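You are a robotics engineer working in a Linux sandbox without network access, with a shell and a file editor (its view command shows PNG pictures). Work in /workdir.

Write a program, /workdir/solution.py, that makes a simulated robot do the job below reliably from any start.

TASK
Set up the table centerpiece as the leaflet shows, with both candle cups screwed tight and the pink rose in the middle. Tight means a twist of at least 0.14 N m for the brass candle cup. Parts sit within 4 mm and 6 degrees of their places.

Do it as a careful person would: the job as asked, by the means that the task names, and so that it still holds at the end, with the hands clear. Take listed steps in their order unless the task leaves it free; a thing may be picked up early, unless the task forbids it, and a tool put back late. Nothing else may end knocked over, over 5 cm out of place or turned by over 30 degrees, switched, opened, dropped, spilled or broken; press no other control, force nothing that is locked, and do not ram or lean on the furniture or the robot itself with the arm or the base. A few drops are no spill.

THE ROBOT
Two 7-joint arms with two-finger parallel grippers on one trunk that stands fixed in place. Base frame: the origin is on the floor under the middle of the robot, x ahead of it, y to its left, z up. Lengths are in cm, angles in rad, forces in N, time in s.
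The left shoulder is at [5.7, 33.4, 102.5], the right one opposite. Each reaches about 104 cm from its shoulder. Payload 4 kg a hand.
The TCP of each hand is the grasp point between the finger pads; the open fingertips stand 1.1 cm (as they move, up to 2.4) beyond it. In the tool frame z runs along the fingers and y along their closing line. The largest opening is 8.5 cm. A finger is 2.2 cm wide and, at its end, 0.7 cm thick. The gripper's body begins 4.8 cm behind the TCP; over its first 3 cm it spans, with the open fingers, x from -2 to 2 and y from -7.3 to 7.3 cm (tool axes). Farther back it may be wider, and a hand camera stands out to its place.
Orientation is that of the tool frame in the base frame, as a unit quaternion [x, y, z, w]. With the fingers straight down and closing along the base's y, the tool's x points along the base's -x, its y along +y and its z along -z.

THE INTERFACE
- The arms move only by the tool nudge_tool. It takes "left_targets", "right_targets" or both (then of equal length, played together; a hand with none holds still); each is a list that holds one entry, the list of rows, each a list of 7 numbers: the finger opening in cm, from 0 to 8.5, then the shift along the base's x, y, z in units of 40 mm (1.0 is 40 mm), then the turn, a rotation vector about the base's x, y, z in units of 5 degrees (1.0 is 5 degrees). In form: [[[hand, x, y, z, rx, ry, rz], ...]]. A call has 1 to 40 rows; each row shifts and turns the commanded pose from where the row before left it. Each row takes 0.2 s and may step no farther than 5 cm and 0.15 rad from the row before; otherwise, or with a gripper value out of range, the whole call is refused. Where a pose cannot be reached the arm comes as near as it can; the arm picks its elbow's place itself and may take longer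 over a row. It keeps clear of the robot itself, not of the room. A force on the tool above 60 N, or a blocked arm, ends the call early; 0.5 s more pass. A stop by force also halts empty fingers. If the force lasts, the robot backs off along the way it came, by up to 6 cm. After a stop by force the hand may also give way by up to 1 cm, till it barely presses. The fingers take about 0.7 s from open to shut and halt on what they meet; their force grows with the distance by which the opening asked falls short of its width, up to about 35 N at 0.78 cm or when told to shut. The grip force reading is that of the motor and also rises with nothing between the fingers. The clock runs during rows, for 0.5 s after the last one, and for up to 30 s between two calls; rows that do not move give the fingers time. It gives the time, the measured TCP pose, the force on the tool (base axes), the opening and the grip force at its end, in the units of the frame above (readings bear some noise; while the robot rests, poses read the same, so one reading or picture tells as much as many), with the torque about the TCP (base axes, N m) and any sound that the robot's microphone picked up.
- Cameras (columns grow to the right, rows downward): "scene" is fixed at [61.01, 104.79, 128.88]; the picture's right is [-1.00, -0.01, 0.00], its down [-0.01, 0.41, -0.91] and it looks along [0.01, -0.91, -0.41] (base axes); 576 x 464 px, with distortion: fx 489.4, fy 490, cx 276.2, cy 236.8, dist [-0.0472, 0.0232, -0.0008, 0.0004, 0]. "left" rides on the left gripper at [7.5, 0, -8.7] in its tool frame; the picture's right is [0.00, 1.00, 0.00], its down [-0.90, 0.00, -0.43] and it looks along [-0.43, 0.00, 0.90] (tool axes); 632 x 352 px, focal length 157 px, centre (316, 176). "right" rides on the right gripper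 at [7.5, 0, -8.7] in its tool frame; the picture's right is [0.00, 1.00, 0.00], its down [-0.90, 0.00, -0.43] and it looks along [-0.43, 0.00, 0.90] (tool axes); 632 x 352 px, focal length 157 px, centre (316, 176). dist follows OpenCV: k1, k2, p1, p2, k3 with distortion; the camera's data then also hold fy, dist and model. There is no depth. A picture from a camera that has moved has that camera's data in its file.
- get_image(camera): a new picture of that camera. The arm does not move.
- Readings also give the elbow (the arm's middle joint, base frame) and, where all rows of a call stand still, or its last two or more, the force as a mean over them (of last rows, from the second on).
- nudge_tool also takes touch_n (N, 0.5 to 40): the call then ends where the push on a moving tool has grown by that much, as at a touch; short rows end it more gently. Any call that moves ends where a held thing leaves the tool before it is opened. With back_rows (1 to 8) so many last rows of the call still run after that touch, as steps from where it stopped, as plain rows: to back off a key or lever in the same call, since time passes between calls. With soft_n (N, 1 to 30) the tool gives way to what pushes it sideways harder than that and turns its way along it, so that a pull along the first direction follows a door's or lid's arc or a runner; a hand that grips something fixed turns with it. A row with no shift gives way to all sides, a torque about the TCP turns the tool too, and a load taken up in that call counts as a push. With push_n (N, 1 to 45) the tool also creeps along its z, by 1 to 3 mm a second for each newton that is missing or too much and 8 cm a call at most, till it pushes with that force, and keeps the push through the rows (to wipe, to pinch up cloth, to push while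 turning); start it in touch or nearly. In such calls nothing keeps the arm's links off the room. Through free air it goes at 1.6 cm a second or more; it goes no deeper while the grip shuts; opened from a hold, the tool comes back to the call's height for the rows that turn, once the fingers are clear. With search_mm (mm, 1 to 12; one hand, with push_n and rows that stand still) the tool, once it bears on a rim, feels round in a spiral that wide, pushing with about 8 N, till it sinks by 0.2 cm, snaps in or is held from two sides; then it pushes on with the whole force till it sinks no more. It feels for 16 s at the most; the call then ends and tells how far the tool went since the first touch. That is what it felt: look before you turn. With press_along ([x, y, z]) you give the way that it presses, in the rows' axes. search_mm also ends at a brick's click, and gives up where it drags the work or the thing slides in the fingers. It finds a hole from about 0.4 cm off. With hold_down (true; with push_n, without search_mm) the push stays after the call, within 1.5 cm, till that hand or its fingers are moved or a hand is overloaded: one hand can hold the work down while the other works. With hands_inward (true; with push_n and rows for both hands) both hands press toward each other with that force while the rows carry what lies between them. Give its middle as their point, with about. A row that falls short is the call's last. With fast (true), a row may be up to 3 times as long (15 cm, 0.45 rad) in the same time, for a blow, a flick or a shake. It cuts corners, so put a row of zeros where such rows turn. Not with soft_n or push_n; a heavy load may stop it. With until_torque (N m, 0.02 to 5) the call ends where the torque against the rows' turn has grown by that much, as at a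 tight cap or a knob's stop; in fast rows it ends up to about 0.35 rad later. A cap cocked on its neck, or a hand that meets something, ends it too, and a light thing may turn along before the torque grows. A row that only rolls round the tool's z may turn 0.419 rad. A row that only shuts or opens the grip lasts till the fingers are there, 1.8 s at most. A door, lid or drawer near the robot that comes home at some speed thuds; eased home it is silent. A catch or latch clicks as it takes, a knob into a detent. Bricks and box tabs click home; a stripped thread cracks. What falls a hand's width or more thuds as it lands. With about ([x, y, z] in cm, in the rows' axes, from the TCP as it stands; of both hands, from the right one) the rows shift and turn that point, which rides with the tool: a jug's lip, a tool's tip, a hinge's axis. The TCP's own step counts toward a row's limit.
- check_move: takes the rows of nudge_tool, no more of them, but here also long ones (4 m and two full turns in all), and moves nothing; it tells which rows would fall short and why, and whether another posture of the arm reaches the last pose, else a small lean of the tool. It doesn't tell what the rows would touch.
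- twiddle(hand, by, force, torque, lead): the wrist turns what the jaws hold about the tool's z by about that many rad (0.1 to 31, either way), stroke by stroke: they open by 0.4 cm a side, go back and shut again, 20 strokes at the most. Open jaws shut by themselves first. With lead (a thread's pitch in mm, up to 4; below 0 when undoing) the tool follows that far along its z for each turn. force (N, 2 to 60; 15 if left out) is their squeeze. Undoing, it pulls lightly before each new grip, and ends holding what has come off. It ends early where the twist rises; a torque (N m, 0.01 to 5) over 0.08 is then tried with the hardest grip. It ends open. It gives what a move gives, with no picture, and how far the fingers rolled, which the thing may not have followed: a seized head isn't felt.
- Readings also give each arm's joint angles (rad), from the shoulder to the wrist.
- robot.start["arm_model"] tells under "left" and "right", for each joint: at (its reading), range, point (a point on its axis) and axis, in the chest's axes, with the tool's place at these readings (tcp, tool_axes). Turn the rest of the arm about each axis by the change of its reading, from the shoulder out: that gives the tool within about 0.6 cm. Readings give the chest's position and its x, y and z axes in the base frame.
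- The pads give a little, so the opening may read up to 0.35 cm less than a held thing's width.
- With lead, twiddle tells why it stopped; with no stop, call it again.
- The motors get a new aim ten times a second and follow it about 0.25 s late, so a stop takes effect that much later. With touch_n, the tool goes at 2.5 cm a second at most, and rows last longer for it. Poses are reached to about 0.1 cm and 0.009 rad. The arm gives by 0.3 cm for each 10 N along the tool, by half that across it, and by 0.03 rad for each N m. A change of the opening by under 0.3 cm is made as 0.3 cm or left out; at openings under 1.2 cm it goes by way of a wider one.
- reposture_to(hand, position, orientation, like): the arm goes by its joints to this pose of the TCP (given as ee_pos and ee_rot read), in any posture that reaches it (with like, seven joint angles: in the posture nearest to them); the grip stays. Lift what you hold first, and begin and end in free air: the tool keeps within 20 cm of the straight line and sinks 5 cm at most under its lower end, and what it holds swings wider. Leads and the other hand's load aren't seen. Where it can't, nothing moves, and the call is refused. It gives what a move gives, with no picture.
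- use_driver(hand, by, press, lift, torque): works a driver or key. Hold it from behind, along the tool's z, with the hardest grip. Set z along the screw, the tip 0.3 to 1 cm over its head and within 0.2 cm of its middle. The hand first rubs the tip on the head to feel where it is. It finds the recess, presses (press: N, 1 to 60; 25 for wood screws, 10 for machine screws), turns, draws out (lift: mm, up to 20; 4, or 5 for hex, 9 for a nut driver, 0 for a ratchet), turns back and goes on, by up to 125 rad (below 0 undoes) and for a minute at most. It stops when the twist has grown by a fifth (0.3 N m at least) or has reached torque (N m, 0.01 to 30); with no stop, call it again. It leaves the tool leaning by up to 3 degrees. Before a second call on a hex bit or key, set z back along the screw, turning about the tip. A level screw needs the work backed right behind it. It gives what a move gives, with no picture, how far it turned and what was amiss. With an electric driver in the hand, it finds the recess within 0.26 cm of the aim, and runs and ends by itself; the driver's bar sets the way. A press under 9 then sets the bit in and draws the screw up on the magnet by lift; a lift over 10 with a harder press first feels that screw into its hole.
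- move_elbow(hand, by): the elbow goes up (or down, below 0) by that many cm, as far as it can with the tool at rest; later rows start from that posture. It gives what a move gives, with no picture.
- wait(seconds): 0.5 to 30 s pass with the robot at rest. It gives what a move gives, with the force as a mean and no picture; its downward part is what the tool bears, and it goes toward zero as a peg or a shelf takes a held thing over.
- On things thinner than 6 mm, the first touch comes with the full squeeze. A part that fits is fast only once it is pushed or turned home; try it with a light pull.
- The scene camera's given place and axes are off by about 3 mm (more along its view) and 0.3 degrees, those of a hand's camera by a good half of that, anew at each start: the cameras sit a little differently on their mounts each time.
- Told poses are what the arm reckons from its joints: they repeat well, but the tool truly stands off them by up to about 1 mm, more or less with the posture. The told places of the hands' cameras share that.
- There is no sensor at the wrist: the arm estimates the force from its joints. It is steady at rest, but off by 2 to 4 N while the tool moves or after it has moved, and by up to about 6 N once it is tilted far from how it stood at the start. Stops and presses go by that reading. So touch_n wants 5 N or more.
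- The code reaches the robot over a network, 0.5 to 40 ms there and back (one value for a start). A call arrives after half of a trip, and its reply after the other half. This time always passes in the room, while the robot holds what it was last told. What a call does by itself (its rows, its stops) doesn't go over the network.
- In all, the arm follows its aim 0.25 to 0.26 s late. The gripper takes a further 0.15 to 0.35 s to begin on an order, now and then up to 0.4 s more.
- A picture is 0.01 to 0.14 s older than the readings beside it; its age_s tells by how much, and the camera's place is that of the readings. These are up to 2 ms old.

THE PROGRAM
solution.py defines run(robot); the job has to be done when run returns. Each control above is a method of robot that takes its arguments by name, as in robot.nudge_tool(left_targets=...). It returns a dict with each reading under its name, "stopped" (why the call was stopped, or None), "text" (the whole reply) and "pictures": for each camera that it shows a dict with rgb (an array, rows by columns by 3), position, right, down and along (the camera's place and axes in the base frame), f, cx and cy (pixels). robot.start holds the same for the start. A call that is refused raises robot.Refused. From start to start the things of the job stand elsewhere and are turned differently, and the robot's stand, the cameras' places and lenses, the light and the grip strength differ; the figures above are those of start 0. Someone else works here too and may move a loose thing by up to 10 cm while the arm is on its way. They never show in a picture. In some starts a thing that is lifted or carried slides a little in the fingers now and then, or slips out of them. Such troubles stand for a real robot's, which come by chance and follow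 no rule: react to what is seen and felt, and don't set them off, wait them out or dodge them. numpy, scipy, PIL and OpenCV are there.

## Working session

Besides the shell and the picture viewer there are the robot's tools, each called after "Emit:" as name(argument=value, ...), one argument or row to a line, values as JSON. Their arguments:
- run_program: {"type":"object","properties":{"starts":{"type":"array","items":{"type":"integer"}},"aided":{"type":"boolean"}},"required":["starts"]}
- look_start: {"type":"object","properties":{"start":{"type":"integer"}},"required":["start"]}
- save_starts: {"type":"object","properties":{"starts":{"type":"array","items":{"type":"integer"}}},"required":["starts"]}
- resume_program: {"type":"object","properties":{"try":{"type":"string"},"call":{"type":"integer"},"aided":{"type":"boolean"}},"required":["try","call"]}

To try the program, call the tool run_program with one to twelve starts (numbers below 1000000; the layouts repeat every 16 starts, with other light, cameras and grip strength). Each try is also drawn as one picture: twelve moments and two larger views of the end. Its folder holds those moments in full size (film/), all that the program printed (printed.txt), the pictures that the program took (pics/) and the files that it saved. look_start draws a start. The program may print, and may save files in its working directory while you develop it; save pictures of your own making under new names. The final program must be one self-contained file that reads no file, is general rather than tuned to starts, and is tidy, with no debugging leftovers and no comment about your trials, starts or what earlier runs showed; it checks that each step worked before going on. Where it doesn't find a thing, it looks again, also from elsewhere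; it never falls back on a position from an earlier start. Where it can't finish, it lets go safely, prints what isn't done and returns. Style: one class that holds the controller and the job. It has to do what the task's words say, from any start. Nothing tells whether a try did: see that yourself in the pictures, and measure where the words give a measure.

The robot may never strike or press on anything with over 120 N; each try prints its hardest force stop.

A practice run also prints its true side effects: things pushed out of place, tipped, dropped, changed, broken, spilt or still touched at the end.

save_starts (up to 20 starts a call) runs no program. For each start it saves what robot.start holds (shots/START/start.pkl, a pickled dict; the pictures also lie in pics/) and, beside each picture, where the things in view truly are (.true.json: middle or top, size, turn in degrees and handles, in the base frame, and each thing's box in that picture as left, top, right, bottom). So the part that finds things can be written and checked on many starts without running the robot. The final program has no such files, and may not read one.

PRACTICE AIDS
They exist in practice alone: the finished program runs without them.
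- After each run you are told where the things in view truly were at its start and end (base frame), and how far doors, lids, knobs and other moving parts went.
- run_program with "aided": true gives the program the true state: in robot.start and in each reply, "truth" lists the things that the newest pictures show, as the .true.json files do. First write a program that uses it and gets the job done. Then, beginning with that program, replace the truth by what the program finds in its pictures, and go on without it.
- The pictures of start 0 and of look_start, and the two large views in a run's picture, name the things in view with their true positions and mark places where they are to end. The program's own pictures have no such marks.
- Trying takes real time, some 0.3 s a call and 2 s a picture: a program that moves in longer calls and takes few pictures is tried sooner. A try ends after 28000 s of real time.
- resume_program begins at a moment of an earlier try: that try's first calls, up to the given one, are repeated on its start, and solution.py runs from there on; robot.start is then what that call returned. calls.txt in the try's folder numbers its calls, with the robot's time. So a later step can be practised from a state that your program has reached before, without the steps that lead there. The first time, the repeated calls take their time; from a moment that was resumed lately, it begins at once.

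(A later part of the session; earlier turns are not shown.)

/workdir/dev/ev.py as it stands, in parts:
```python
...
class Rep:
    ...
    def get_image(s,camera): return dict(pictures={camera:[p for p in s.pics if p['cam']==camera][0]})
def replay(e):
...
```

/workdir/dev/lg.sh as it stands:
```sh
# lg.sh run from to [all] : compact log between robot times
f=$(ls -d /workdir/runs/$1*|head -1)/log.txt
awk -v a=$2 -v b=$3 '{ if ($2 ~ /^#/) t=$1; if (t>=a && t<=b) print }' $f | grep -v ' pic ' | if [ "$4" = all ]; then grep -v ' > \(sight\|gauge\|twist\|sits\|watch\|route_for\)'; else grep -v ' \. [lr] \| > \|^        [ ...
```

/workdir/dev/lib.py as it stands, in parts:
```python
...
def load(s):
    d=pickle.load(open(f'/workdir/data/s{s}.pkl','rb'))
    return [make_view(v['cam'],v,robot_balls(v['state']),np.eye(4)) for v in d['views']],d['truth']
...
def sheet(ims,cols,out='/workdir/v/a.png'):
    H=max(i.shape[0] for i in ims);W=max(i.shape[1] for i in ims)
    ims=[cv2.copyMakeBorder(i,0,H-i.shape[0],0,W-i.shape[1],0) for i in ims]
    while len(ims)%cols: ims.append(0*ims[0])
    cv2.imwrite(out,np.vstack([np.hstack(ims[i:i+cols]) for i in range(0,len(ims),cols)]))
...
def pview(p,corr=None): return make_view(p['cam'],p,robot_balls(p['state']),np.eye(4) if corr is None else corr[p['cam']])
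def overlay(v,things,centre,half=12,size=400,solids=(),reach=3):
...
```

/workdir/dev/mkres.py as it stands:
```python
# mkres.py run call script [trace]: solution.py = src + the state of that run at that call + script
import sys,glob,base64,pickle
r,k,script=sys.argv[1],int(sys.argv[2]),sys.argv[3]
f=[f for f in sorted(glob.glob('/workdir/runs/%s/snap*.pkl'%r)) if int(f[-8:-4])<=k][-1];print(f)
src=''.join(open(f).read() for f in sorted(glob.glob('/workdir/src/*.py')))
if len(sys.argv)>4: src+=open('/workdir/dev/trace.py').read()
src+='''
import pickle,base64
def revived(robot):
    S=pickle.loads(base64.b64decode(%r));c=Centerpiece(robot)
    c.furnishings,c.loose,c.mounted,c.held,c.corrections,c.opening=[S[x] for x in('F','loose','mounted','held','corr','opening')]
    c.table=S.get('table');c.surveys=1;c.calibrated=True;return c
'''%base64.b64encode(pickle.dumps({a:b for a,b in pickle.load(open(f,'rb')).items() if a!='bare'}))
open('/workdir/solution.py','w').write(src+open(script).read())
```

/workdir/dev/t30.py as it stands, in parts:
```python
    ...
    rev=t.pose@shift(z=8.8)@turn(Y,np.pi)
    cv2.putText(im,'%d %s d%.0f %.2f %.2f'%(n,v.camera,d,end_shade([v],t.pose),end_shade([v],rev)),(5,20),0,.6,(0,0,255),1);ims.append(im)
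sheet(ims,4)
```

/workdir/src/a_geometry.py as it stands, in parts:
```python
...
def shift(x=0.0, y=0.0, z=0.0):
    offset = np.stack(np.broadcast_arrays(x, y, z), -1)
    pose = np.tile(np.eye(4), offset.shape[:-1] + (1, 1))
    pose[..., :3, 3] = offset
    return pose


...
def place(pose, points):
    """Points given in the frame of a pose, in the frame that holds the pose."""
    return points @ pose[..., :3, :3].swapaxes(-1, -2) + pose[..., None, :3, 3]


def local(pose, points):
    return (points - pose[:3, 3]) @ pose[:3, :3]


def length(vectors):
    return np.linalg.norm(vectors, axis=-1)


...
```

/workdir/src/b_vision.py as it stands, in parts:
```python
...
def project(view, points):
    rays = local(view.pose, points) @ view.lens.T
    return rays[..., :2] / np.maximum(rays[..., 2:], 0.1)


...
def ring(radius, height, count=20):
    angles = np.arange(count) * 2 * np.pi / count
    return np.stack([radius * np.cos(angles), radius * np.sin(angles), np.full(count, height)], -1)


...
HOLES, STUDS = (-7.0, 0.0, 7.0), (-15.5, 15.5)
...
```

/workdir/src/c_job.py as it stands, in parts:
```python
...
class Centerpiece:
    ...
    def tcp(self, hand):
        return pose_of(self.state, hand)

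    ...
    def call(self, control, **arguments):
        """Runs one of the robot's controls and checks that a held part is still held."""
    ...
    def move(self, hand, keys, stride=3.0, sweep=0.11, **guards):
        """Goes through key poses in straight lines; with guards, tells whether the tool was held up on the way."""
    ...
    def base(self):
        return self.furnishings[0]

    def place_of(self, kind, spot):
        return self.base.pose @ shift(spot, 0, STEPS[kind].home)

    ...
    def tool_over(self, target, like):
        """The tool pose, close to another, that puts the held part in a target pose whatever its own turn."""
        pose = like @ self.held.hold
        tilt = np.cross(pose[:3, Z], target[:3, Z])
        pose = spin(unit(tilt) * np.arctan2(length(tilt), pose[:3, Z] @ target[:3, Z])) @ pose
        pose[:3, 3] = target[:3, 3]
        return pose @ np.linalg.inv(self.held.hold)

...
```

```bash
cd /workdir/dev; sh lg.sh 049_start111 195 380 all | cut -c1-190 | head -60; echo; sh lg.sh 049_start100 0 330 | cut -c1-190 | head -24
```

```text
 196.0 #109 . l 2 [78.89 19.59 81.95] w4.16 F [-2. -0.2 0.1] T [0.12 -0.1 0.3] 
 199.6 #110 . l 15 [78.67 19.11 82.01] w4.16 F [-1.3 -1.2 0.6] T [0.06 -0.1 0.] 
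 201.1 #111 . l 2 [78.61 19.23 82.02] w2.96 F [-3.9 0.1 2.1] T [0.16 -0.04 -0.01] 
 204.7 #112 . l 15 {'until_torque': 0.6} [78.72 19.65 82.] w2.96 F [-7.4 0.7 0.4] T [0.02 -0.44 0.09] 
 206.4 #113 . l 2 [78.72 19.65 82.01] w4.16 F [-3.9 -0.6 -1.1] T [-0.01 -0.44 0.08] 
 209.9 #114 . l 15 [78.79 19.23 81.78] w4.16 F [-0.4 0.1 0.3] T [0.05 -0.14 0.11] 
 211.2 #115 . l 2 [78.7 19.31 81.89] w2.96 F [-2.6 1.6 0.1] T [0.08 -0.06 0.08] 
 214.7 #116 . l 15 {'until_torque': 0.6} [78.8 19.59 81.86] w2.96 F [-7.1 0.1 1.7] T [0.15 -0.17 -0.01] 
 216.4 #117 . l 2 [78.79 19.59 81.87] w4.16 F [-1.8 -0.4 -0.4] T [-0.03 -0.15 0.02] 
 219.9 #118 . l 15 [78.85 19.29 81.71] w4.16 F [0.4 -1.1 0.6] T [0.17 0.07 -0.01] 
 221.2 #119 . l 2 [78.77 19.34 81.76] w2.96 F [-2.4 0.2 0.5] T [0.24 0.1 -0.01] 
 224.7 #120 . l 15 {'until_torque': 0.6} [78.8 19.54 81.74] w2.96 F [-4.5 -2.5 -0.3] T [-0.01 -0.33 0.07] 
 226.0 #121 . l 2 [78.9 19.69 81.79] w4.16 F [-0.7 0.5 -0.1] T [-0.09 0. 0.01] 
 229.5 #122 . l 15 [78.65 19.15 81.76] w4.16 F [-1.8 -0.7 -0.5] T [0.22 -0.3 0.1] 
 231.3 #123 . l 2 [78.59 19.24 81.76] w2.96 F [-4.5 0.5 1.2] T [0.26 -0.32 0.13] 
 234.8 #124 . l 15 {'until_torque': 0.24} [78.82 19.48 81.72] w2.83 F [-3.5 -2.1 -0.2] T [-0.07 -0.1 0.17] 
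 236.1 #125 . l 2 [78.92 19.63 81.81] w4.20 F [-1.9 -1.8 -0.6] T [0.19 -0.06 0.] 
 239.8 #126 . l 15 [78.61 19.17 81.74] w4.20 F [-1.2 0.1 1.1] T [-0.05 -0.03 0.] 
 241.1 #127 . l 2 [78.58 19.22 81.75] w2.83 F [-2.8 1.1 1.8] T [0.05 0.06 0.04] 
 242.3 #128 . l 15 {'until_torque': 0.24} [78.56 19.32 81.74] w2.88 F [-1. 0.3 0.6] T [0.12 -0.21 -0.16] stopped in row 3 (left hand): the torque grew by the amount 
 243.2 #129 . l 13 {'until_torque': 0.24} [78.54 19.32 81.75] w2.88 F [-2.2 -0.2 1.4] T [0.01 -0.29 0.03] stopped in row 2 (left hand): the torque grew by the amount 
 244.0 #130 . l 13 {'until_torque': 0.24} [78.58 19.33 81.75] w2.88 F [-1.2 -1.2 1.1] T [0.18 -0.2 0.03] stopped in row 2 (left hand): the torque grew by the amount 
 244.8 #131 . l 13 {'until_torque': 0.24} [78.57 19.34 81.75] w2.88 F [-2.1 -0.3 1.1] T [0.02 -0.11 -0.06] stopped in row 2 (left hand): the torque grew by the amount 
 245.7 #132 . l 2 [78.67 19.38 81.71] w2.96 F [-0.2 -0.4 2.] T [0.01 0.06 0.42] 
 245.7 #132 < screw turns 3.07
 245.7 #132 > let_go 
 247.0 #133 . l 2 [78.67 19.39 81.71] w4.77 F [-0.5 0. 2.1] T [-0.02 0.09 0.15] 
 248.7 #134 . l 6 [77.08 19.22 87.54] w4.81 F [-0.7 -0.3 -0.3] T [0.09 -0.12 0.06] 
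 249.6 #135 . l 2 [77.11 19.09 92.5] w4.81 F [-0.6 -0.5 -0.3] T [0.06 0.03 -0.05] 
 249.6 #138 < sits True cup@[78.96 19.45 79.64] t0.0 ERR[0.16 -0.05 0.14] 0.0 sup0.73
 249.6 #138 > choose cup
 249.6 #138 < choose right cup@[40.08 8.88 75.86] t0.0 ERR[0.08 -0.12 0.06] 0.0 sup0.89 -> -15.5 h2.6 t0 c0.4 arc180
 249.6 #138 > pick 
 258.8 #139 . l 22 [41.95 50.06 107.] w4.81 F [-2.1 -0.4 -0.1] T [0.02 -0.41 0.04] 
 260.2 #140 . r 2 [71.55 -3.8 96.49] w4.83 F [0.6 -1.1 -2.4] T [0.4 -0.02 0.2] 
 265.0 #141 . r 20 [40.13 8.86 90.97] w4.81 F [0.9 0.1 -0.2] T [-0.01 0.11 0.07] 
 265.0 #143 < sight cup@[40.08 8.88 75.86] t0.0 ERR[0.08 -0.12 0.06] 0.0 sup0.94
 266.4 #144 . r 4 [40.08 8.92 84.03] w4.83 F [0.5 0.3 0.2] T [0.04 -0.03 0.1] 
 266.4 #146 < sight cup@[40.08 8.87 75.85] t0.0 ERR[0.08 -0.13 0.05] 0.0 sup0.88
 267.4 #147 . r 2 [40.1 8.9 82.55] w4.83 F [0. 1.4 -0.3] T [-0.05 -0.02 0.13] 
 269.9 #148 . r 10 {'touch_n': 9} [40.04 8.84 78.] w4.81 F [0.3 1.1 0.4] T [-0.1 0. 0.11] 
 271.4 #149 . r 2 [40.02 8.85 78.] w2.83 F [0.3 1.5 0.5] T [-0.05 0.05 0.08] 
 273.1 #150 . r 6 [40.05 8.92 82.08] w2.83 F [-0.1 1.5 -2.7] T [-0.14 -0.02 -0.01] 
 274.4 #151 . r 4 [40.14 8.81 86.94] w2.83 F [-0.1 0. -2.1] T [0.02 -0.1 0.05] 
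 274.4 #151 < route_for_held -15.5 c0.4 arc180
 274.4 #151 > mount 
 277.5 #152 . r 9 [56.97 -2.59 88.98] w2.83 F [0.1 1.5 -1.2] T [-0.19 0.03 0.09] 
 278.6 #153 . l 1 [41.99 50.05 106.95] w4.81 F [-2. -0.1 -0.2] T [0.14 -0.37 0.06] 
 281.1 #154 . l reposture_to [52.9 62.89 110.32] w4.77 F [-0.6 0.2 1.4] T [-0.15 0.08 -0.23] 
 283.6 #155 . l reposture_to [66.03 56.61 116.38] w4.81 F [-4. 1.7 1.4] T [-0.15 0.15 -0.52] 
 286.1 #156 . l reposture_to [67.98 35.08 115.43] w4.81 F [-4.5 1. 2.4] T [0.22 0.38 -0.04] 
 288.6 #157 . l reposture_to [50.79 16.74 111.92] w4.81 F [-3. 1.5 0.8] T [0.23 0.3 0.2] 
 290.7 #158 . l 8 [50.79 16.75 87.87] w4.81 F [-4.9 1.1 0.2] T [0.08 0.32 0.62] 
 290.7 #158 < watch True
 290.7 #161 < gauge False cup@[56.97 -2.49 86.84] t0.5 ERR[-0.03 0.01 -0.06] -0.5 sup0.71 h2.6 t0 | base@[68.02 8.42 76.24] t0.0 ERR[0.12 -0.08 0.04] 0.1 sup0.82
 293.0 #162 . r 4 {'touch_n': 9} [57.08 -2.6 85.49] w2.83 F [0.7 0.8 -1.7] T [-0.13 0.18 -0.03] 
 294.2 #163 . r 3 {'touch_n': 9} [57.07 -2.62 83.71] w2.83 F [-0.4 0.3 -1.] T [0.06 -0.03 0.04] 
 294.2 #166 < gauge False cup@[57.08 -2.56 81.58] t0.0 ERR[-0.02 0.04 -0.02] 0.0 sup0.73 h2.6 t0 | base@[68.02 8.42 76.24] t0.0 ERR[0.12 -0.08 0.04] 0.1 sup0.78
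 298.5 #167 . r 19 {'touch_n': 9} [57.9 -2.68 82.52] w2.83 F [-0.5 0.4 -0.3] T [-0.09 0.07 0.12] stopped in row 17 (right hand): the force on the tool change 
 299.4 #168 . r 2 [57.75 -2.72 82.99] w2.83 F [1.1 1.8 -2.2] T [-0.24 0.15 0.03] 

 58.6 #43 < survey True
 58.6 #43 < choose left cup@[96.45 53.05 75.86] t0.0 ERR[0.15 0.05 0.06] 0.0 sup0.90 -> 15.5 h3.1 t48 c4.4 arc30
 81.7 #47 < sight cup@[96.36 52.97 75.85] t0.0 ERR[0.06 -0.03 0.05] 0.0 sup0.94
 83.3 #50 < sight cup@[96.4 52.97 75.85] t0.0 ERR[0.1 -0.03 0.05] 0.0 sup0.97
 91.0 #55 < route_for_held 15.5 c0.7 arc90
 98.2 #57 < watch True
 98.2 #60 < gauge False cup@[75.41 37.11 86.96] t0.6 ERR[0.01 -0.09 0.06] -0.4 sup0.77 h3.0 t48 | base@[64.4 26.15 76.24] t0.0 ERR[0.1 -0.05 0.04] -0.0 sup0.89
 101.8 #65 < gauge False cup@[75.41 37.13 81.61] t0.3 ERR[0.01 -0.07 0.11] 0.3 sup0.65 h3.0 t48 | base@[64.4 26.15 76.24] t0.0 ERR[0.1 -0.05 0.04] -0.0 sup0.86
 112.7 #74 < gauge False cup@[75.39 37.13 81.57] t0.1 ERR[-0.01 -0.07 0.07] 0.1 sup0.68 h3.0 t48 | base@[64.4 26.15 76.24] t0.0 ERR[0. -0.05 0.04] -0.0 sup0.85
 123.9 #83 < gauge False cup@[75.66 37.2 81.35] t0.3 ERR[-0.04 -0.1 -0.05] -0.7 sup0.67 h3.1 t48 | base@[64.4 26.15 76.24] t0.0 ERR[0. -0.05 0.04] -0.0 sup0.86
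 134.4 #92 < gauge False cup@[75.01 37.21 81.45] t0.2 ERR[0.01 -0.09 -0.05] -0.8 sup0.67 h3.1 t48 | base@[64.4 26.15 76.24] t0.0 ERR[0. -0.05 0.04] -0.0 sup0.87
 145.7 #101 < gauge False cup@[75.6 37.41 81.39] t0.2 ERR[-0. -0.09 -0.11] -0.8 sup0.69 h3.1 t48 | base@[64.4 26.15 76.24] t0.0 ERR[0. -0.05 0.04] -0.0 sup0.86
 157.0 #110 < gauge False cup@[75.14 36.81 81.44] t0.5 ERR[-0.06 -0.09 -0.06] -0.5 sup0.61 h3.1 t48 | base@[64.4 26.15 76.24] t0.0 ERR[0. -0.05 0.04] -0.0 sup0.85
 167.8 #119 < gauge False cup@[75.14 37.44 81.47] t0.4 ERR[0.04 -0.06 -0.03] -0.6 sup0.70 h3.1 t48 | base@[64.4 26.15 76.24] t0.0 ERR[0. -0.05 0.04] -0.0 sup0.87
 179.3 #128 < gauge False cup@[75.54 36.8 81.46] t0.1 ERR[0.04 -0.1 -0.04] -0.9 sup0.66 h3.1 t48 | base@[64.4 26.15 76.24] t0.0 ERR[0. -0.05 0.04] -0.0 sup0.86
 190.9 #134 ! mount RuntimeError('the cup does not go into its place') 
 252.5 #180 < survey True
 252.5 #180 < route_for_held 15.5 c0.7 arc90
 278.4 #187 < watch True
 278.4 #190 < gauge True cup@[75.32 37.14 86.38] t0.2 ERR[0.02 -0.06 0.08] -7.8 sup0.77 h3.5 t48 | base@[64.41 26.15 76.21] t0.0 ERR[0.01 -0.05 0.01] -0.1 sup0.89
 281.7 #195 < gauge True cup@[75.4 37.08 81.06] t0.1 ERR[0.1 -0.02 0.16] -9.9 sup0.64 h3.9 t48 | base@[64.41 26.15 76.21] t0.0 ERR[0.01 -0.05 0.01] -0.1 sup0.84
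 283.4 #199 < gauge False cup@[75.39 37.11 81.39] t0.4 ERR[0.09 0.01 0.09] -8.6 sup0.69 h4.0 t48 | base@[64.41 26.15 76.21] t0.0 ERR[0.01 -0.05 0.01] -0.1 sup0.84
 293.7 #208 < gauge False cup@[75.42 37.06 81.66] t0.1 ERR[0.12 -0.04 0.06] -8.9 sup0.70 h4.1 t48 | base@[64.41 26.15 76.21] t0.0 ERR[0.01 -0.05 0.01] -0.1 sup0.84
 304.0 #217 < gauge False cup@[75.78 37.1 81.65] t0.4 ERR[0.08 0. 0.05] -8.6 sup0.72 h4.1 t48 | base@[64.41 26.15 76.21] t0.0 ERR[0.01 -0.05 0.01] -0.1 sup0.83
```

```bash
cd /workdir/dev; sh lg.sh 049_start111 294 330 all | cut -c1-150 ; echo; sh lg.sh 049_start100 101 124 all| cut -c1-150;  sh lg.sh 049_start100 283 420 all| cut -c1-150 | grep -v 'reposture' | head -70
```

```text
 294.2 #163 . r 3 {'touch_n': 9} [57.07 -2.62 83.71] w2.83 F [-0.4 0.3 -1.] T [0.06 -0.03 0.04] 
 294.2 #166 < gauge False cup@[57.08 -2.56 81.58] t0.0 ERR[-0.02 0.04 -0.02] 0.0 sup0.73 h2.6 t0 | base@[68.02 8.42 76.24] t0.0 ERR[0.12 -0.08 0.04] 0
 298.5 #167 . r 19 {'touch_n': 9} [57.9 -2.68 82.52] w2.83 F [-0.5 0.4 -0.3] T [-0.09 0.07 0.12] stopped in row 17 (right hand): the force on the tool
 299.4 #168 . r 2 [57.75 -2.72 82.99] w2.83 F [1.1 1.8 -2.2] T [-0.24 0.15 0.03] 
 300.3 #169 . r 2 {'touch_n': 9} [57.1 -2.61 83.07] w2.83 F [0.8 0.9 -2.6] T [0. 0.23 0.01] 
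 302.4 #170 . r 14 {'touch_n': 9} [57.13 -2.61 82.49] w2.83 F [0.2 0.3 0.1] T [-0.01 0.14 0.07] stopped in row 8 (right hand): the force on the tool c
 303.9 #171 . r 5 [57.09 -2.63 84.6] w2.83 F [-0.8 0.3 -3.2] T [0.11 -0.04 0.06] 
 304.8 #172 . r 2 {'touch_n': 9} [57.06 -2.59 83.68] w2.83 F [0.2 0.7 -0.9] T [0.06 0.09 0.11] 
 304.8 #175 < gauge False cup@[57.06 -2.53 81.52] t0.2 ERR[-0.04 0.07 0.02] 0.2 sup0.71 h2.6 t0 | base@[68.02 8.42 76.24] t0.0 ERR[0.12 -0.08 0.04] 0.
 309.1 #176 . r 19 {'touch_n': 9} [57.84 -2.69 82.52] w2.83 F [-0.4 0. 0.5] T [0.09 0.06 0.1] stopped in row 17 (right hand): the force on the tool ch
 310.0 #177 . r 2 [57.78 -2.79 83.] w2.83 F [-0.4 1.3 -2.8] T [-0.03 0.1 0.1] 
 310.9 #178 . r 2 {'touch_n': 9} [57.07 -2.6 82.98] w2.83 F [0.9 0.5 -2.5] T [-0.03 0.29 -0.01] 
 313.2 #179 . r 14 {'touch_n': 9} [56.99 -2.55 82.38] w2.83 F [-0.7 0. -0.6] T [0.08 0.16 -0.05] stopped in row 9 (right hand): the force on the tool 
 314.7 #180 . r 5 [57.07 -2.59 84.55] w2.83 F [0.5 0.9 -1.7] T [0.06 0.14 -0.03] 
 315.6 #181 . r 2 {'touch_n': 9} [57.38 -2.62 83.69] w2.83 F [-1. 0.3 -1.8] T [0.08 -0.19 -0.06] 
 315.6 #184 < gauge False cup@[57.39 -2.59 81.52] t0.6 ERR[-0.01 0.01 0.02] 0.6 sup0.70 h2.6 t0 | base@[68.02 8.42 76.24] t0.0 ERR[0.12 -0.08 0.04] 0.
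 319.7 #185 . r 17 {'touch_n': 9} [57.89 -2.67 82.51] w2.83 F [-0.6 -0.3 -0.9] T [0.14 0.06 -0.1] stopped in row 16 (right hand): the force on the too
 320.6 #186 . r 2 [57.78 -2.75 82.96] w2.83 F [0.3 0.9 -1.8] T [0.01 0.14 -0.14] 
 321.5 #187 . r 1 {'touch_n': 9} [57.42 -2.52 83.06] w2.83 F [0.6 0.1 -1.8] T [0.09 0.17 -0.03] 
 323.8 #188 . r 14 {'touch_n': 9} [57.39 -2.63 82.52] w2.83 F [-0.5 1. -0.4] T [-0.09 -0.03 0.04] stopped in row 9 (right hand): the force on the tool
 325.1 #189 . r 4 [57.42 -2.6 84.52] w2.83 F [0.1 0.8 -2.6] T [0.07 0.16 -0.03] 
 326.0 #190 . r 2 {'touch_n': 9} [56.74 -2.6 83.71] w2.83 F [0.1 1. -0.4] T [0.05 0.12 0.11] 
 326.0 #193 < gauge False cup@[56.75 -2.55 81.51] t0.2 ERR[-0.05 0.05 0.01] 0.2 sup0.70 h2.7 t0 | base@[68.02 8.43 76.23] t0.0 ERR[0.12 -0.07 0.03] 0.

 101.8 #62 . l 3 {'touch_n': 9} [74.64 36.35 83.66] w2.93 F [-1. -0.4 2.1] T [-0.45 0.36 -0.19] 
 101.8 #65 < gauge False cup@[75.41 37.13 81.61] t0.3 ERR[0.01 -0.07 0.11] 0.3 sup0.65 h3.0 t48 | base@[64.4 26.15 76.24] t0.0 ERR[0.1 -0.05 0.04] -0.
 106.1 #66 . l 19 {'touch_n': 9} [75.19 35.75 82.43] w2.89 F [-1.1 -1.1 4.9] T [-0.4 0.49 -0.22] stopped in row 17 (left hand): the force on the tool 
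 107.0 #67 . l 2 [75.04 35.79 82.91] w2.89 F [-1.2 -2.1 2.6] T [-0.21 0.39 -0.2] 
 107.9 #68 . l 2 {'touch_n': 9} [74.58 36.31 82.98] w2.89 F [0.8 -3.2 1.6] T [-0.1 0.49 0.12] 
 110.3 #69 . l 14 {'touch_n': 9} [74.63 36.25 82.39] w2.89 F [0.9 -1.5 1.6] T [0. 0.58 0.08] stopped in row 9 (left hand): the force on the tool chang
 111.8 #70 . l 5 [74.59 36.28 84.34] w2.89 F [0.5 -0.1 2.5] T [-0.45 0.45 -0.09] 
 112.7 #71 . l 2 {'touch_n': 9} [74.61 36.35 83.62] w2.89 F [-0.1 -0.6 4.] T [-0.53 0.54 -0.11] 
 112.7 #74 < gauge False cup@[75.39 37.13 81.57] t0.1 ERR[-0.01 -0.07 0.07] 0.1 sup0.68 h3.0 t48 | base@[64.4 26.15 76.24] t0.0 ERR[0. -0.05 0.04] -0.
 117.2 #75 . l 19 {'touch_n': 9} [75.1 35.78 82.45] w2.89 F [-0.4 -1.6 4.2] T [-0.37 0.52 0.06] stopped in row 18 (left hand): the force on the tool c
 118.1 #76 . l 2 [75.05 35.79 82.94] w2.89 F [-0.1 -0.5 0.8] T [-0.26 0.34 -0.16] 
 119.0 #77 . l 2 {'touch_n': 9} [74.66 36.28 82.97] w2.89 F [0.5 -1.8 1.] T [-0.12 0.51 0.15] 
 121.5 #78 . l 14 {'touch_n': 9} [74.56 36.27 82.29] w2.89 F [-1.7 -0.9 0.3] T [-0.17 0.25 -0.21] stopped in row 10 (left hand): the force on the tool
 123.0 #79 . l 5 [74.64 36.21 84.51] w2.89 F [0. -2.6 0.3] T [0.16 0.29 0.13] 
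 123.9 #80 . l 2 {'touch_n': 9} [74.89 36.41 83.54] w2.89 F [-0.5 -1.7 1.1] T [0.04 0.46 -0.2] 
 123.9 #83 < gauge False cup@[75.66 37.2 81.35] t0.3 ERR[-0.04 -0.1 -0.05] -0.7 sup0.67 h3.1 t48 | base@[64.4 26.15 76.24] t0.0 ERR[0. -0.05 0.04] -0.
 283.4 #196 . l 1 {'touch_n': 9} [74.62 36.33 84.5] w2.85 F [0.7 -1.4 0.9] T [-0.21 0.37 -0.13] 
 283.4 #199 < gauge False cup@[75.39 37.11 81.39] t0.4 ERR[0.09 0.01 0.09] -8.6 sup0.69 h4.0 t48 | base@[64.41 26.15 76.21] t0.0 ERR[0.01 -0.05 0.01] 
 287.3 #200 . l 18 {'touch_n': 9} [75.13 35.76 83.6] w2.85 F [1. -2.3 3.] T [-0.35 0.66 -0.06] stopped in row 15 (left hand): the force on the tool ch
 288.2 #201 . l 2 [75.11 35.84 84.07] w2.85 F [0.6 -1.7 0.2] T [-0.19 0.42 -0.13] 
 289.1 #202 . l 2 {'touch_n': 9} [74.61 36.26 84.1] w2.85 F [2.4 -2.7 0.8] T [0.02 0.67 0.15] 
 291.3 #203 . l 14 {'touch_n': 9} [74.61 36.28 83.58] w2.85 F [0.7 -2.7 3.5] T [-0.18 0.65 0.01] stopped in row 9 (left hand): the force on the tool c
 292.8 #204 . l 5 [74.61 36.3 85.63] w2.85 F [-1.6 -1.7 -0.4] T [-0.13 0.03 -0.37] 
 293.7 #205 . l 2 {'touch_n': 9} [74.63 36.28 84.82] w2.85 F [-1.1 -1.3 2.] T [-0.38 0.22 -0.36] 
 293.7 #208 < gauge False cup@[75.42 37.06 81.66] t0.1 ERR[0.12 -0.04 0.06] -8.9 sup0.70 h4.1 t48 | base@[64.41 26.15 76.21] t0.0 ERR[0.01 -0.05 0.01]
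 297.9 #209 . l 19 {'touch_n': 9} [75.13 35.78 83.56] w2.85 F [-0.5 -2.2 3.5] T [-0.35 0.3 -0.09] stopped in row 17 (left hand): the force on the tool
 298.8 #210 . l 2 [75.1 35.86 84.05] w2.85 F [1. -2.3 0.4] T [-0.18 0.34 -0.03] 
 299.7 #211 . l 2 {'touch_n': 9} [74.64 36.23 84.11] w2.85 F [0.2 -2.7 0.9] T [-0.27 0.29 -0.11] 
 301.8 #212 . l 14 {'touch_n': 9} [74.6 36.34 83.6] w2.85 F [-0.7 -3.2 4.2] T [-0.28 0.38 -0.2] stopped in row 8 (left hand): the force on the tool ch
 303.1 #213 . l 4 [74.58 36.36 85.5] w2.85 F [0.1 -1.1 1.3] T [-0.24 0.28 -0.19] 
 304.0 #214 . l 2 {'touch_n': 9} [75. 36.3 84.79] w2.85 F [-0.5 -1.5 3.2] T [-0.46 0.41 -0.09] 
 304.0 #217 < gauge False cup@[75.78 37.1 81.65] t0.4 ERR[0.08 0. 0.05] -8.6 sup0.72 h4.1 t48 | base@[64.41 26.15 76.21] t0.0 ERR[0.01 -0.05 0.01] -0.
 308.2 #218 . l 18 {'touch_n': 9} [75.15 35.68 83.57] w2.85 F [0. -1.1 3.6] T [-0.27 0.31 -0.15] stopped in row 16 (left hand): the force on the tool 
 309.1 #219 . l 2 [75.1 35.84 84.05] w2.85 F [-0.4 -1.5 -1.1] T [0.03 0.06 -0.19] 
 310.0 #220 . l 2 {'touch_n': 9} [74.97 36.32 84.18] w2.85 F [-0.1 -1.6 -0.4] T [-0.16 0.11 -0.1] 
 312.2 #221 . l 15 {'touch_n': 9} [74.98 36.24 83.6] w2.85 F [0.4 -0.6 2.8] T [-0.34 0.42 -0.09] stopped in row 9 (left hand): the force on the tool c
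 313.5 #222 . l 4 [74.94 36.33 85.6] w2.85 F [-0.9 -1.6 0.5] T [-0.16 0.2 -0.16] 
 314.4 #223 . l 2 {'touch_n': 9} [74.26 36.32 84.77] w2.85 F [-0.5 -0.2 2.8] T [-0.53 0.46 -0.34] 
 314.4 #226 < gauge False cup@[75.06 37.12 81.68] t0.5 ERR[0.06 0.02 0.08] -8.5 sup0.72 h4.0 t48 | base@[64.41 26.15 76.21] t0.0 ERR[0.01 -0.05 0.01] 
 318.9 #227 . l 21 {'touch_n': 9} [75.21 35.74 83.58] w2.85 F [-2.3 -0.6 4.9] T [-0.4 0.44 -0.52] stopped in row 18 (left hand): the force on the tool
 319.8 #228 . l 2 [75.11 35.79 84.06] w2.85 F [-2.1 -1.5 0.9] T [-0.11 0.19 -0.42] 
 320.9 #229 . l 3 {'touch_n': 9} [74.24 36.3 84.15] w2.85 F [-0.7 -2.2 1.8] T [-0.3 0.28 -0.23] 
 323.7 #230 . l 14 {'touch_n': 9} [74.43 36.28 83.2] w2.85 F [0.3 -1.4 4.4] T [-0.34 0.19 -0.25] stopped in row 11 (left hand): the force on the tool 
 323.7 #230 > screw 
 327.3 #231 . l 15 {'until_torque': 0.6} [74.31 37.95 83.17] w2.85 F [-4.4 6.3 1.] T [-0.41 -0.46 -0.05] 
 328.9 #232 . l 2 [74.35 37.89 83.21] w4.22 F [-4.3 4.6 2.3] T [-0.53 -0.44 -0.05] 
 332.5 #233 . l 15 [74.32 36.33 83.17] w4.22 F [-0.3 -1.5 2.3] T [-0.22 0.21 0.03] 
 333.8 #234 . l 2 [74.43 36.2 83.17] w2.89 F [1.4 -2.8 1.6] T [-0.28 0.17 -0.03] 
 337.3 #235 . l 15 {'until_torque': 0.6} [74.46 37.97 83.16] w2.85 F [1.7 -0.8 1.7] T [-0.4 -0.01 0.] 
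 339.2 #236 . l 2 [74.47 37.98 83.15] w4.22 F [-2.2 0.9 2.1] T [-0.28 0. -0.02] 
 342.7 #237 . l 15 [74.26 36.38 83.04] w4.22 F [-1.2 -0.6 2.9] T [-0.35 0.26 -0.24] 
 344.2 #238 . l 2 [74.46 36.23 83.19] w2.85 F [0.6 -0.5 2.7] T [-0.42 0.17 -0.39] 
 347.7 #239 . l 15 {'until_torque': 0.6} [74.49 37.93 83.17] w2.85 F [1.3 -0.4 3.8] T [-0.13 0.03 0.] 
 349.5 #240 . l 2 [74.5 37.92 83.17] w4.22 F [-3.8 1.1 2.8] T [-0.09 -0.05 -0.03] 
 353.0 #241 . l 15 [74.13 36.51 82.95] w4.22 F [0.5 -0.3 1.8] T [-0.29 0.4 -0.08] 
 354.3 #242 . l 2 [74.38 36.19 83.01] w2.89 F [1.9 -2.3 0.6] T [-0.22 0.07 -0.27] 
 357.8 #243 . l 15 {'until_torque': 0.6} [74.35 38.06 83.03] w2.85 F [-0.6 0. 2.4] T [-0.7 -0.01 0.03] 
 359.1 #244 . l 2 [74.22 38.26 83.04] w4.22 F [-2.2 1. 2.6] T [-0.45 -0.01 -0.02] 
 362.7 #245 . l 15 [74.26 36.34 82.99] w4.22 F [-2.5 -1.2 0.9] T [-0.2 0.14 -0.31] 
 364.2 #246 . l 2 [74.35 36.3 83.04] w2.89 F [-1. -3.4 1.1] T [-0.2 0.13 -0.3] 
 367.7 #247 . l 15 {'until_torque': 0.6} [74.38 38.03 83.01] w2.85 F [-1.8 3.4 2.4] T [-0.55 0.03 -0.23] 
 369.2 #248 . l 2 [74.38 38.02 83.02] w4.22 F [-2.3 3.2 2.2] T [-0.47 -0.04 -0.25] 
 372.7 #249 . l 15 [74.34 36.31 83.] w4.22 F [-0.5 -1.9 2.4] T [-0.17 0.37 -0.1] 
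 374.2 #250 . l 2 [74.41 36.32 83.] w2.85 F [1.1 -1.6 2.6] T [-0.19 0.36 -0.21] 
 378.1 #251 . l 16 {'until_torque': 0.6} [74.44 37.99 82.97] w2.85 F [-1.4 3.9 2.6] T [-0.25 0.01 0.12] 
 379.4 #252 . l 2 [74.44 37.88 82.99] w4.22 F [-1.6 2.3 2.6] T [-0.3 0.15 -0.18] 
 383.1 #253 . l 16 [74.4 36.37 82.96] w4.22 F [-1.1 -0.9 2.5] T [-0.29 0.33 -0.29] 
 384.4 #254 . l 2 [74.42 36.32 83.] w2.85 F [-1.7 -0.9 3.3] T [-0.35 0.25 -0.34] 
 388.0 #255 . l 15 {'until_torque': 0.6} [74.45 38.01 82.99] w2.85 F [-4.4 2.5 1.9] T [-0.36 -0.11 0.2] 
 389.3 #256 . l 2 [74.46 38. 83.] w4.22 F [-4. 2.3 2.] T [-0.36 -0.04 0.18] 
 392.9 #257 . l 15 [74.41 36.3 82.97] w4.22 F [-1.2 -0.4 2.2] T [-0.32 0.18 -0.25] 
 394.2 #258 . l 2 [74.4 36.29 82.99] w2.85 F [-1.3 -0.5 1.9] T [-0.3 0.14 -0.24] 
 397.7 #259 . l 15 {'until_torque': 0.6} [74.45 37.99 82.97] w2.85 F [-6.4 3. 5.] T [-0.24 0.29 0.03] 
 399.2 #260 . l 2 [74.55 37.93 82.98] w4.22 F [-4. 2.5 4.5] T [-0.26 0.12 -0.07] 
 402.9 #261 . l 16 [74.34 36.33 82.87] w4.22 F [-2.2 -0.6 2.4] T [-0.34 0.25 -0.43] 
 404.6 #262 . l 2 [74.44 36.33 82.96] w2.89 F [-2.4 -0.9 2.1] T [-0.24 0.15 -0.44] 
 408.8 #263 . l 16 {'until_torque': 0.6} [74.46 37.97 82.93] w2.85 F [-0.8 2.8 4.6] T [-0.22 -0.16 0.18] 
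 410.5 #264 . l 2 [74.46 37.96 82.93] w4.22 F [-3.7 3.3 2.8] T [-0.34 -0.02 0.1] 
 414.0 #265 . l 15 [74.36 36.26 82.85] w4.22 F [-1.3 0.2 2.2] T [-0.49 0.38 -0.4] 
 415.8 #266 . l 2 [74.34 36.24 82.84] w2.85 F [-1.1 -1.2 1.1] T [-0.26 0.34 -0.32] 
 419.3 #267 . l 15 {'until_torque': 0.6} [74.37 38.06 82.85] w2.85 F [-7.4 2.8 3.3] T [-0.42 0.08 -0.03] 
```

```bash
cd /workdir; cat > dev/ex20.py <<'E'
def run(robot):
    c=revived(robot);hand,part=c.held.hand,c.held.part;spot=min(STUDS,key=lambda s:length(c.place_of('cup',s)[:3,3]-part.pose[:3,3]))
    like=c.tcp(hand)
    def over(h,a): return c.tool_over(shift(*a)@c.base.pose@shift(spot,0,h),like)
    xs=np.arange(-4,5)*.1
    for y in xs[::-1]:
        row=[]
        for x in xs:
            c.move(hand,[over(5.0,(x,y,0))],stride=.4)
            c.move(hand,[over(3.2,(x,y,0))],stride=.15,touch_n=9)
            p=part.pose[:3,3]-c.place_of('cup',spot)[:3,3]
            row.append(p[2]+3.6)
            c.move(hand,[shift(z=5.0-p[2]-3.6)@c.tcp(hand)],stride=.5)
        print('%5.2f'%y,' '.join('%.2f'%r for r in row))
E
python dev/mkres.py 049_start111 163 dev/ex20.py; grep -n '^ *16[0-7]\b' runs/049_start111/calls.txt | cut -c1-100
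```

```text
/workdir/runs/049_start111/snap0163.pkl
160:160 290.7 s get_image
161:161 290.8 s get_image
162:162 293.0 s nudge_tool
163:163 294.2 s nudge_tool
164:164 294.2 s get_image
165:165 294.2 s get_image
166:166 294.3 s get_image
167:167 298.5 s nudge_tool
```

Emit:
resume_program(
  try="049_start111",
  call=163,
  aided=true,
)

```text
start 111: the program ran to its end; ended at 592 s after 243 calls; force stops 0; side effects: cp cup1 is still touched; picture: runs/052_start111/film.png
truly, at the start (base frame, cm): centerpiece base middle [67.9, 8.5, 76.2], turned -135.0 degrees; glass tube vase middle [84.1, 43.0, 78.4], turned 122.0 degrees; white silk rose middle [32.6, -8.4, 74.0], turned -177.0 degrees; glass tube vase middle [79.8, 10.3, 78.4], turned -11.0 degrees; pink silk rose middle [50.1, -12.8, 83.4], turned -95.0 degrees; glass tube vase middle [59.8, 22.5, 78.4], turned -153.0 degrees; white silk rose middle [45.1, -7.8, 83.4], turned -55.0 degrees; red taper candle middle [94.0, 21.2, 82.7], turned -135.0 degrees; red taper candle middle [55.2, -17.7, 82.7], turned -135.0 degrees; brass candle cup middle [63.7, 16.1, 75.8], turned 129.0 degrees; brass candle cup middle [40.0, 9.0, 75.8], turned -85.0 degrees; rose holder middle [47.7, -10.3, 75.8], turned -135.0 degrees
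truly, at the end (base frame, cm): centerpiece base middle [67.7, 8.2, 76.2], turned -135.0 degrees; glass tube vase middle [84.1, 43.0, 78.4], turned 122.0 degrees; white silk rose middle [32.6, -8.4, 74.0], turned -177.0 degrees; glass tube vase middle [79.8, 10.3, 78.4], turned -11.0 degrees; pink silk rose middle [50.1, -12.8, 83.4], turned -95.0 degrees; glass tube vase middle [59.8, 22.5, 78.4], turned -153.0 degrees; white silk rose middle [45.1, -7.8, 83.4], turned -55.0 degrees; red taper candle middle [94.0, 21.2, 82.7], turned -135.0 degrees; red taper candle middle [55.2, -17.7, 82.7], turned -135.0 degrees; brass candle cup middle [78.6, 19.2, 79.5], turned -173.0 degrees; brass candle cup middle [57.5, -2.9, 80.3], turned -54.0 degrees; rose holder middle [47.7, -10.3, 75.8], turned -135.0 degrees; centerpiece leaflet middle [87.6, -11.2, 87.3], turned -135.0 degrees; vase holder middle [86.6, 28.6, 75.8], turned -135.0 degrees
 0.40 4.49 4.50 4.48 4.50 4.50 4.49 4.49 4.49 4.50
 0.30 4.49 3.96 4.27 4.48 4.49 4.47 4.47 4.47 4.48
 0.20 3.96 3.94 4.27 4.34 4.46 4.46 4.45 4.45 4.47
 0.10 3.96 3.96 4.34 4.46 4.48 4.47 4.46 4.46 4.48
 0.00 3.96 4.83 4.90 5.04 5.01 5.03 5.03 5.04 5.01
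-0.10 4.54 4.52 5.06 5.05 5.02 5.05 5.05 5.02 5.03
-0.20 4.51 4.50 5.09 4.91 5.02 5.03 5.03 5.02 5.02
-0.30 4.50 4.51 4.49 4.87 4.99 5.01 5.02 5.02 5.01
-0.40 4.49 4.51 4.49 4.86 5.02 5.04 5.01 5.01 5.01
```

```bash
cd /workdir/dev; cat > tries.py <<'E'
import sys,glob,re,collections
C=collections.defaultdict(list)
for r in sorted(sum([glob.glob('/workdir/runs/%s_*'%a) for a in sys.argv[1:]],[])):
    try: L=open(r+'/log.txt').read().split('\n')
    except OSError: continue
    n=None
    for l in L:
        if '> mount' in l: n=0;kind=None
        m=re.search(r'< gauge (True|False) (\w+)@',l)
        if m and n is not None: kind=m[2];n+=m[1]=='False'
        if n is not None and ('> screw' in l or '> let_go' in l or '! mount' in l):
            C[kind].append(str(max(n-1,1))+('x' if '!' in l else ''));n=None
for k,v in C.items(): print(k,' '.join(v))
E
python tries.py 049 04[1-8]
cat > t39.py <<'E'
from ev import *
ims=[]
for r,call in(('049_start111',158),('049_start111',163),('049_start100',57),('049_start100',62)):
    e=[e for e in pickle.load(open('/workdir/data/ev/cup_%s.pkl'%r,'rb')) if e['call']==call][0];q=replay(e);c=q.c
    spot=min(STUDS,key=lambda s:length(c.place_of('cup',s)[:3,3]-q.t.pose[:3,3]))
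    for p in e['pics']:
        v=pview(p,c.corrections);m=place(c.base.pose,np.array([[spot,0,4.5]]))[0]
        im=overlay(v,[],m,4,330)
        cc=project(v,m[None])[0];d=local(v.pose,m[None])[0,2];k=330/(2*4*v.lens[0,0]/d)
        for f in project(v,place(c.base.pose@shift(spot,0,0),np.r_[ring(.4,4.5,8)])): cv2.circle(im,tuple(((f-cc)*k+165).astype(int)),1,(0,255,0),-1)
        cv2.putText(im,'%s d%.0f'%(v.camera,d),(5,20),0,.6,(0,0,255),1);ims.append(im)
sheet(ims,3)
E
python t39.py
```

```text
cup 1 1 2 2 8x 3 1 1 1 1 1 1 1 1 1 1 1 1 1 1 1 1 1 1 1 1 1 1 8x 1
tube 1 1 1 1 1 1 1 1 1 1 4 1 1 1 1 2 1 1 1 4 1 1 1 1 1 1 1 1 1 1 1 4 1 1 1 1 1 1 2 1 1 8
candle 1 1 1 1 1 1 1 1 1 1 1 1 1 1 1 1 1 1 1 1 1 1 1 1 1 1 1 1
rose 1 1 1 1 1 1 1 1 1 1 1 1 1 1 1 1 1 1 1 1 1 1 1 1 1 1 1 1 1 1 1 1 1 1 1 1 1 1 1 1 1 1 1 1 8x 7x 1 8x 7x 8x 8x
```

View /workdir/v/a.png

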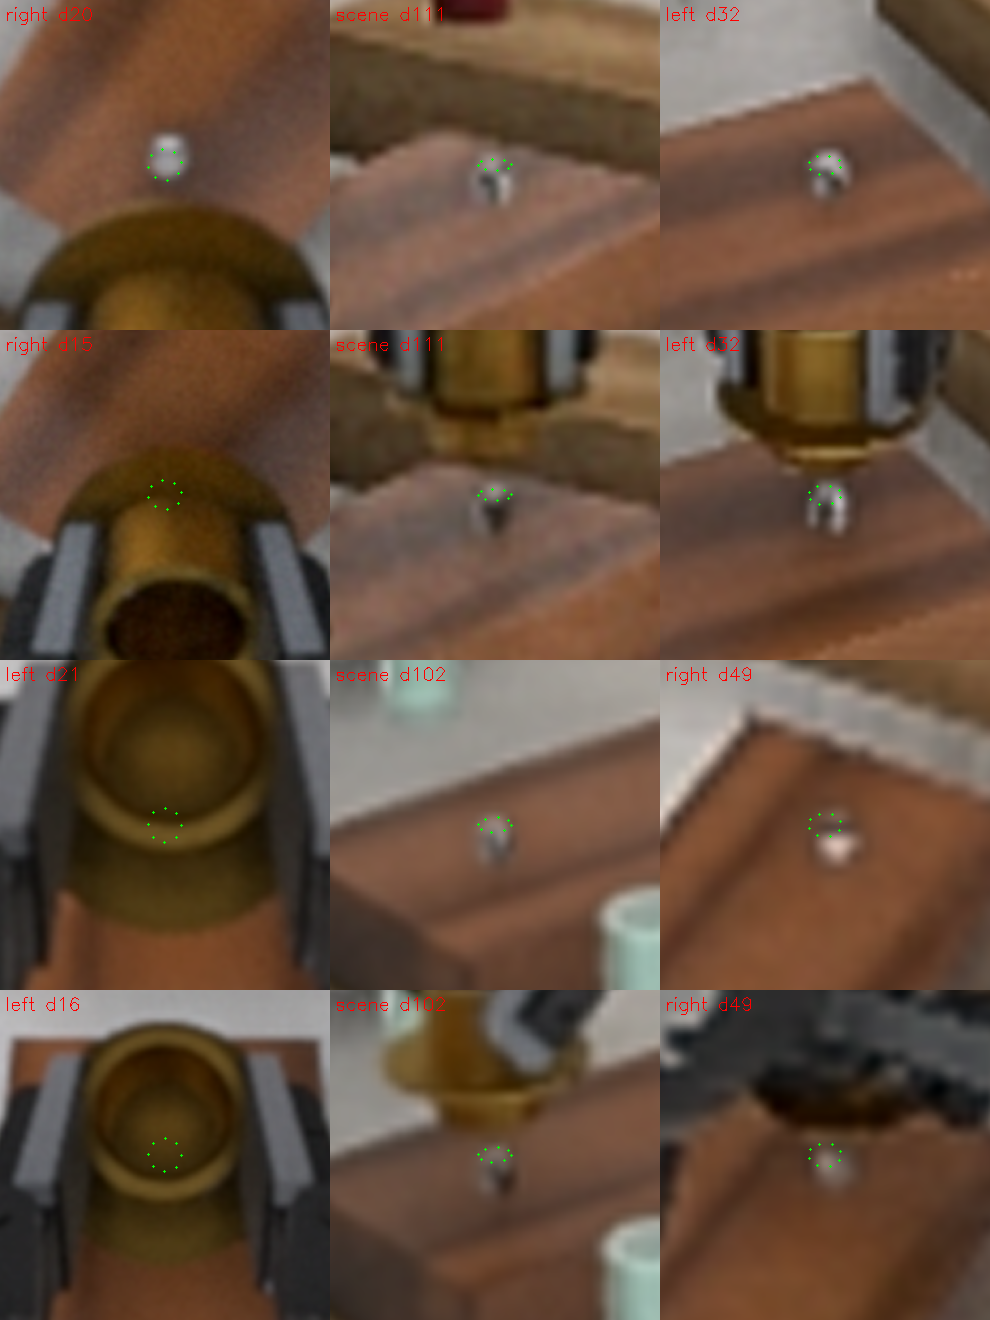

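```bash
cd /workdir; cat > dev/ex21.py <<'E'
def run(robot):
    c=revived(robot);hand,part=c.held.hand,c.held.part;spot=min(STUDS,key=lambda s:length(c.place_of('cup',s)[:3,3]-part.pose[:3,3]))
    like=c.tcp(hand);np.set_printoptions(precision=2,suppress=True)
    def over(h,a): return c.tool_over(shift(*a)@c.base.pose@shift(spot,0,h),like)
    def at(): return part.pose[:3,3]-c.place_of('cup',spot)[:3,3]+[0,0,3.6]
    for x,y in OFFS:
        c.move(hand,[over(5.0,(x,y,0))],stride=.4)
        c.move(hand,[over(3.2,(x,y,0))],stride=.15,touch_n=9)
        a=at();t=c.state['time']
        c.call('nudge_tool',**{hand+'_targets':[[[0,0,0,0,0,0,0]]*2]},push_n=9,search_mm=6,press_along=[0,0,-1])
        print(a,at(),'%.1fs'%(c.state['time']-t),np.round(c.state[hand+'_ft_force'],1),c.state['stopped'],[l for l in c.state['text'].split('\n') if not l.startswith(('left','right','chest','time'))][:2])
        c.move(hand,[shift(z=1.5)@c.tcp(hand)],stride=.5)
        T=robot.get_image(camera='scene')['truth'];print('   ',[(u['centre'],u.get('tilt'),u['yaw']) for u in T if 'base' in u['name'] or ('cup' in u['name'] and u['centre'][2]>80)])
OFFS=[(0,0),(.2,-.2),(0,0),(-.3,-.3)]
E
python dev/mkres.py 049_start111 163 dev/ex21.py
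```

```text
/workdir/runs/049_start111/snap0163.pkl
```

Emit:
resume_program(
  try="049_start111",
  call=163,
  aided=true,
)

```text
start 111: the program ran to its end; ended at 337 s after 20 calls; force stops 0; side effects: cp cup1 is still touched; picture: runs/053_start111/film.png
truly, at the start (base frame, cm): centerpiece base middle [67.9, 8.5, 76.2], turned -135.0 degrees; glass tube vase middle [84.1, 43.0, 78.4], turned 122.0 degrees; white silk rose middle [32.6, -8.4, 74.0], turned -177.0 degrees; glass tube vase middle [79.8, 10.3, 78.4], turned -11.0 degrees; pink silk rose middle [50.1, -12.8, 83.4], turned -95.0 degrees; glass tube vase middle [59.8, 22.5, 78.4], turned -153.0 degrees; white silk rose middle [45.1, -7.8, 83.4], turned -55.0 degrees; red taper candle middle [94.0, 21.2, 82.7], turned -135.0 degrees; red taper candle middle [55.2, -17.7, 82.7], turned -135.0 degrees; brass candle cup middle [63.7, 16.1, 75.8], turned 129.0 degrees; brass candle cup middle [40.0, 9.0, 75.8], turned -85.0 degrees; rose holder middle [47.7, -10.3, 75.8], turned -135.0 degrees
truly, at the end (base frame, cm): centerpiece base middle [67.8, 8.5, 76.2], turned -135.0 degrees; glass tube vase middle [84.1, 43.0, 78.4], turned 122.0 degrees; white silk rose middle [32.6, -8.4, 74.0], turned -177.0 degrees; glass tube vase middle [79.8, 10.3, 78.4], turned -11.0 degrees; pink silk rose middle [50.1, -12.8, 83.4], turned -95.0 degrees; glass tube vase middle [59.8, 22.5, 78.4], turned -153.0 degrees; white silk rose middle [45.1, -7.8, 83.4], turned -55.0 degrees; red taper candle middle [94.0, 21.2, 82.7], turned -135.0 degrees; red taper candle middle [55.2, -17.7, 82.7], turned -135.0 degrees; brass candle cup middle [78.8, 19.4, 79.5], turned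 -174.0 degrees; brass candle cup middle [56.8, -2.4, 81.4], turned -54.0 degrees; rose holder middle [47.7, -10.3, 75.8], turned -135.0 degrees; centerpiece leaflet middle [87.6, -11.2, 87.3], turned -135.0 degrees; vase holder middle [86.6, 28.6, 75.8], turned -135.0 degrees
[ 0.04 -0.    4.48] [-0.19  0.14  3.95] 4.8s [-0.2  1.6  1.4] stopped in row 2 (right hand): it sank and bears again, or is held from two sides; the commanded pose is now the measured one ['the right tool went since the first touch: [-0.26, 0.19, -0.54]', 'stopped in row 2 (right hand): it sank and bears again, or is held from two sides; the commanded pose is now the measured one']
    [([67.8, 8.5, 76.2], 0, -135.0), ([56.9, -2.4, 81.4], 0, -54.0)]
[ 0.21 -0.16  4.47] [-0.22  0.2   3.95] 8.8s [ 0.  -0.4  0.3] stopped in row 2 (right hand): it sank and bears again, or is held from two sides; the commanded pose is now the measured one ['the right tool went since the first touch: [-0.44, 0.39, -0.52]', 'stopped in row 2 (right hand): it sank and bears again, or is held from two sides; the commanded pose is now the measured one']
    [([67.8, 8.5, 76.2], 0, -135.0), ([56.9, -2.4, 81.4], 0, -54.0)]
[ 0.02 -0.06  4.47] [-0.26  0.23  3.92] 5.3s [-0.1  0.3  1. ] stopped in row 2 (right hand): it sank and bears again, or is held from two sides; the commanded pose is now the measured one ['the right tool went since the first touch: [-0.27, 0.27, -0.53]', 'stopped in row 2 (right hand): it sank and bears again, or is held from two sides; the commanded pose is now the measured one']
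    [([67.8, 8.5, 76.2], 0, -135.0), ([56.8, -2.4, 81.4], 0, -54.0)]
[-0.27 -0.3   4.43] [-0.29  0.22  3.91] 5.8s [0.6 1.3 0.4] stopped in row 2 (right hand): it sank and bears again, or is held from two sides; the commanded pose is now the measured one ['the right tool went since the first touch: [-0.01, 0.52, -0.51]', 'stopped in row 2 (right hand): it sank and bears again, or is held from two sides; the commanded pose is now the measured one']
    [([67.8, 8.5, 76.2], 0, -135.0), ([56.8, -2.4, 81.4], 0, -54.0)]
```

```bash
cd /workdir; python dev/mkres.py 049_start100 62 dev/ex21.py
```

```text
/workdir/runs/049_start100/snap0062.pkl
```

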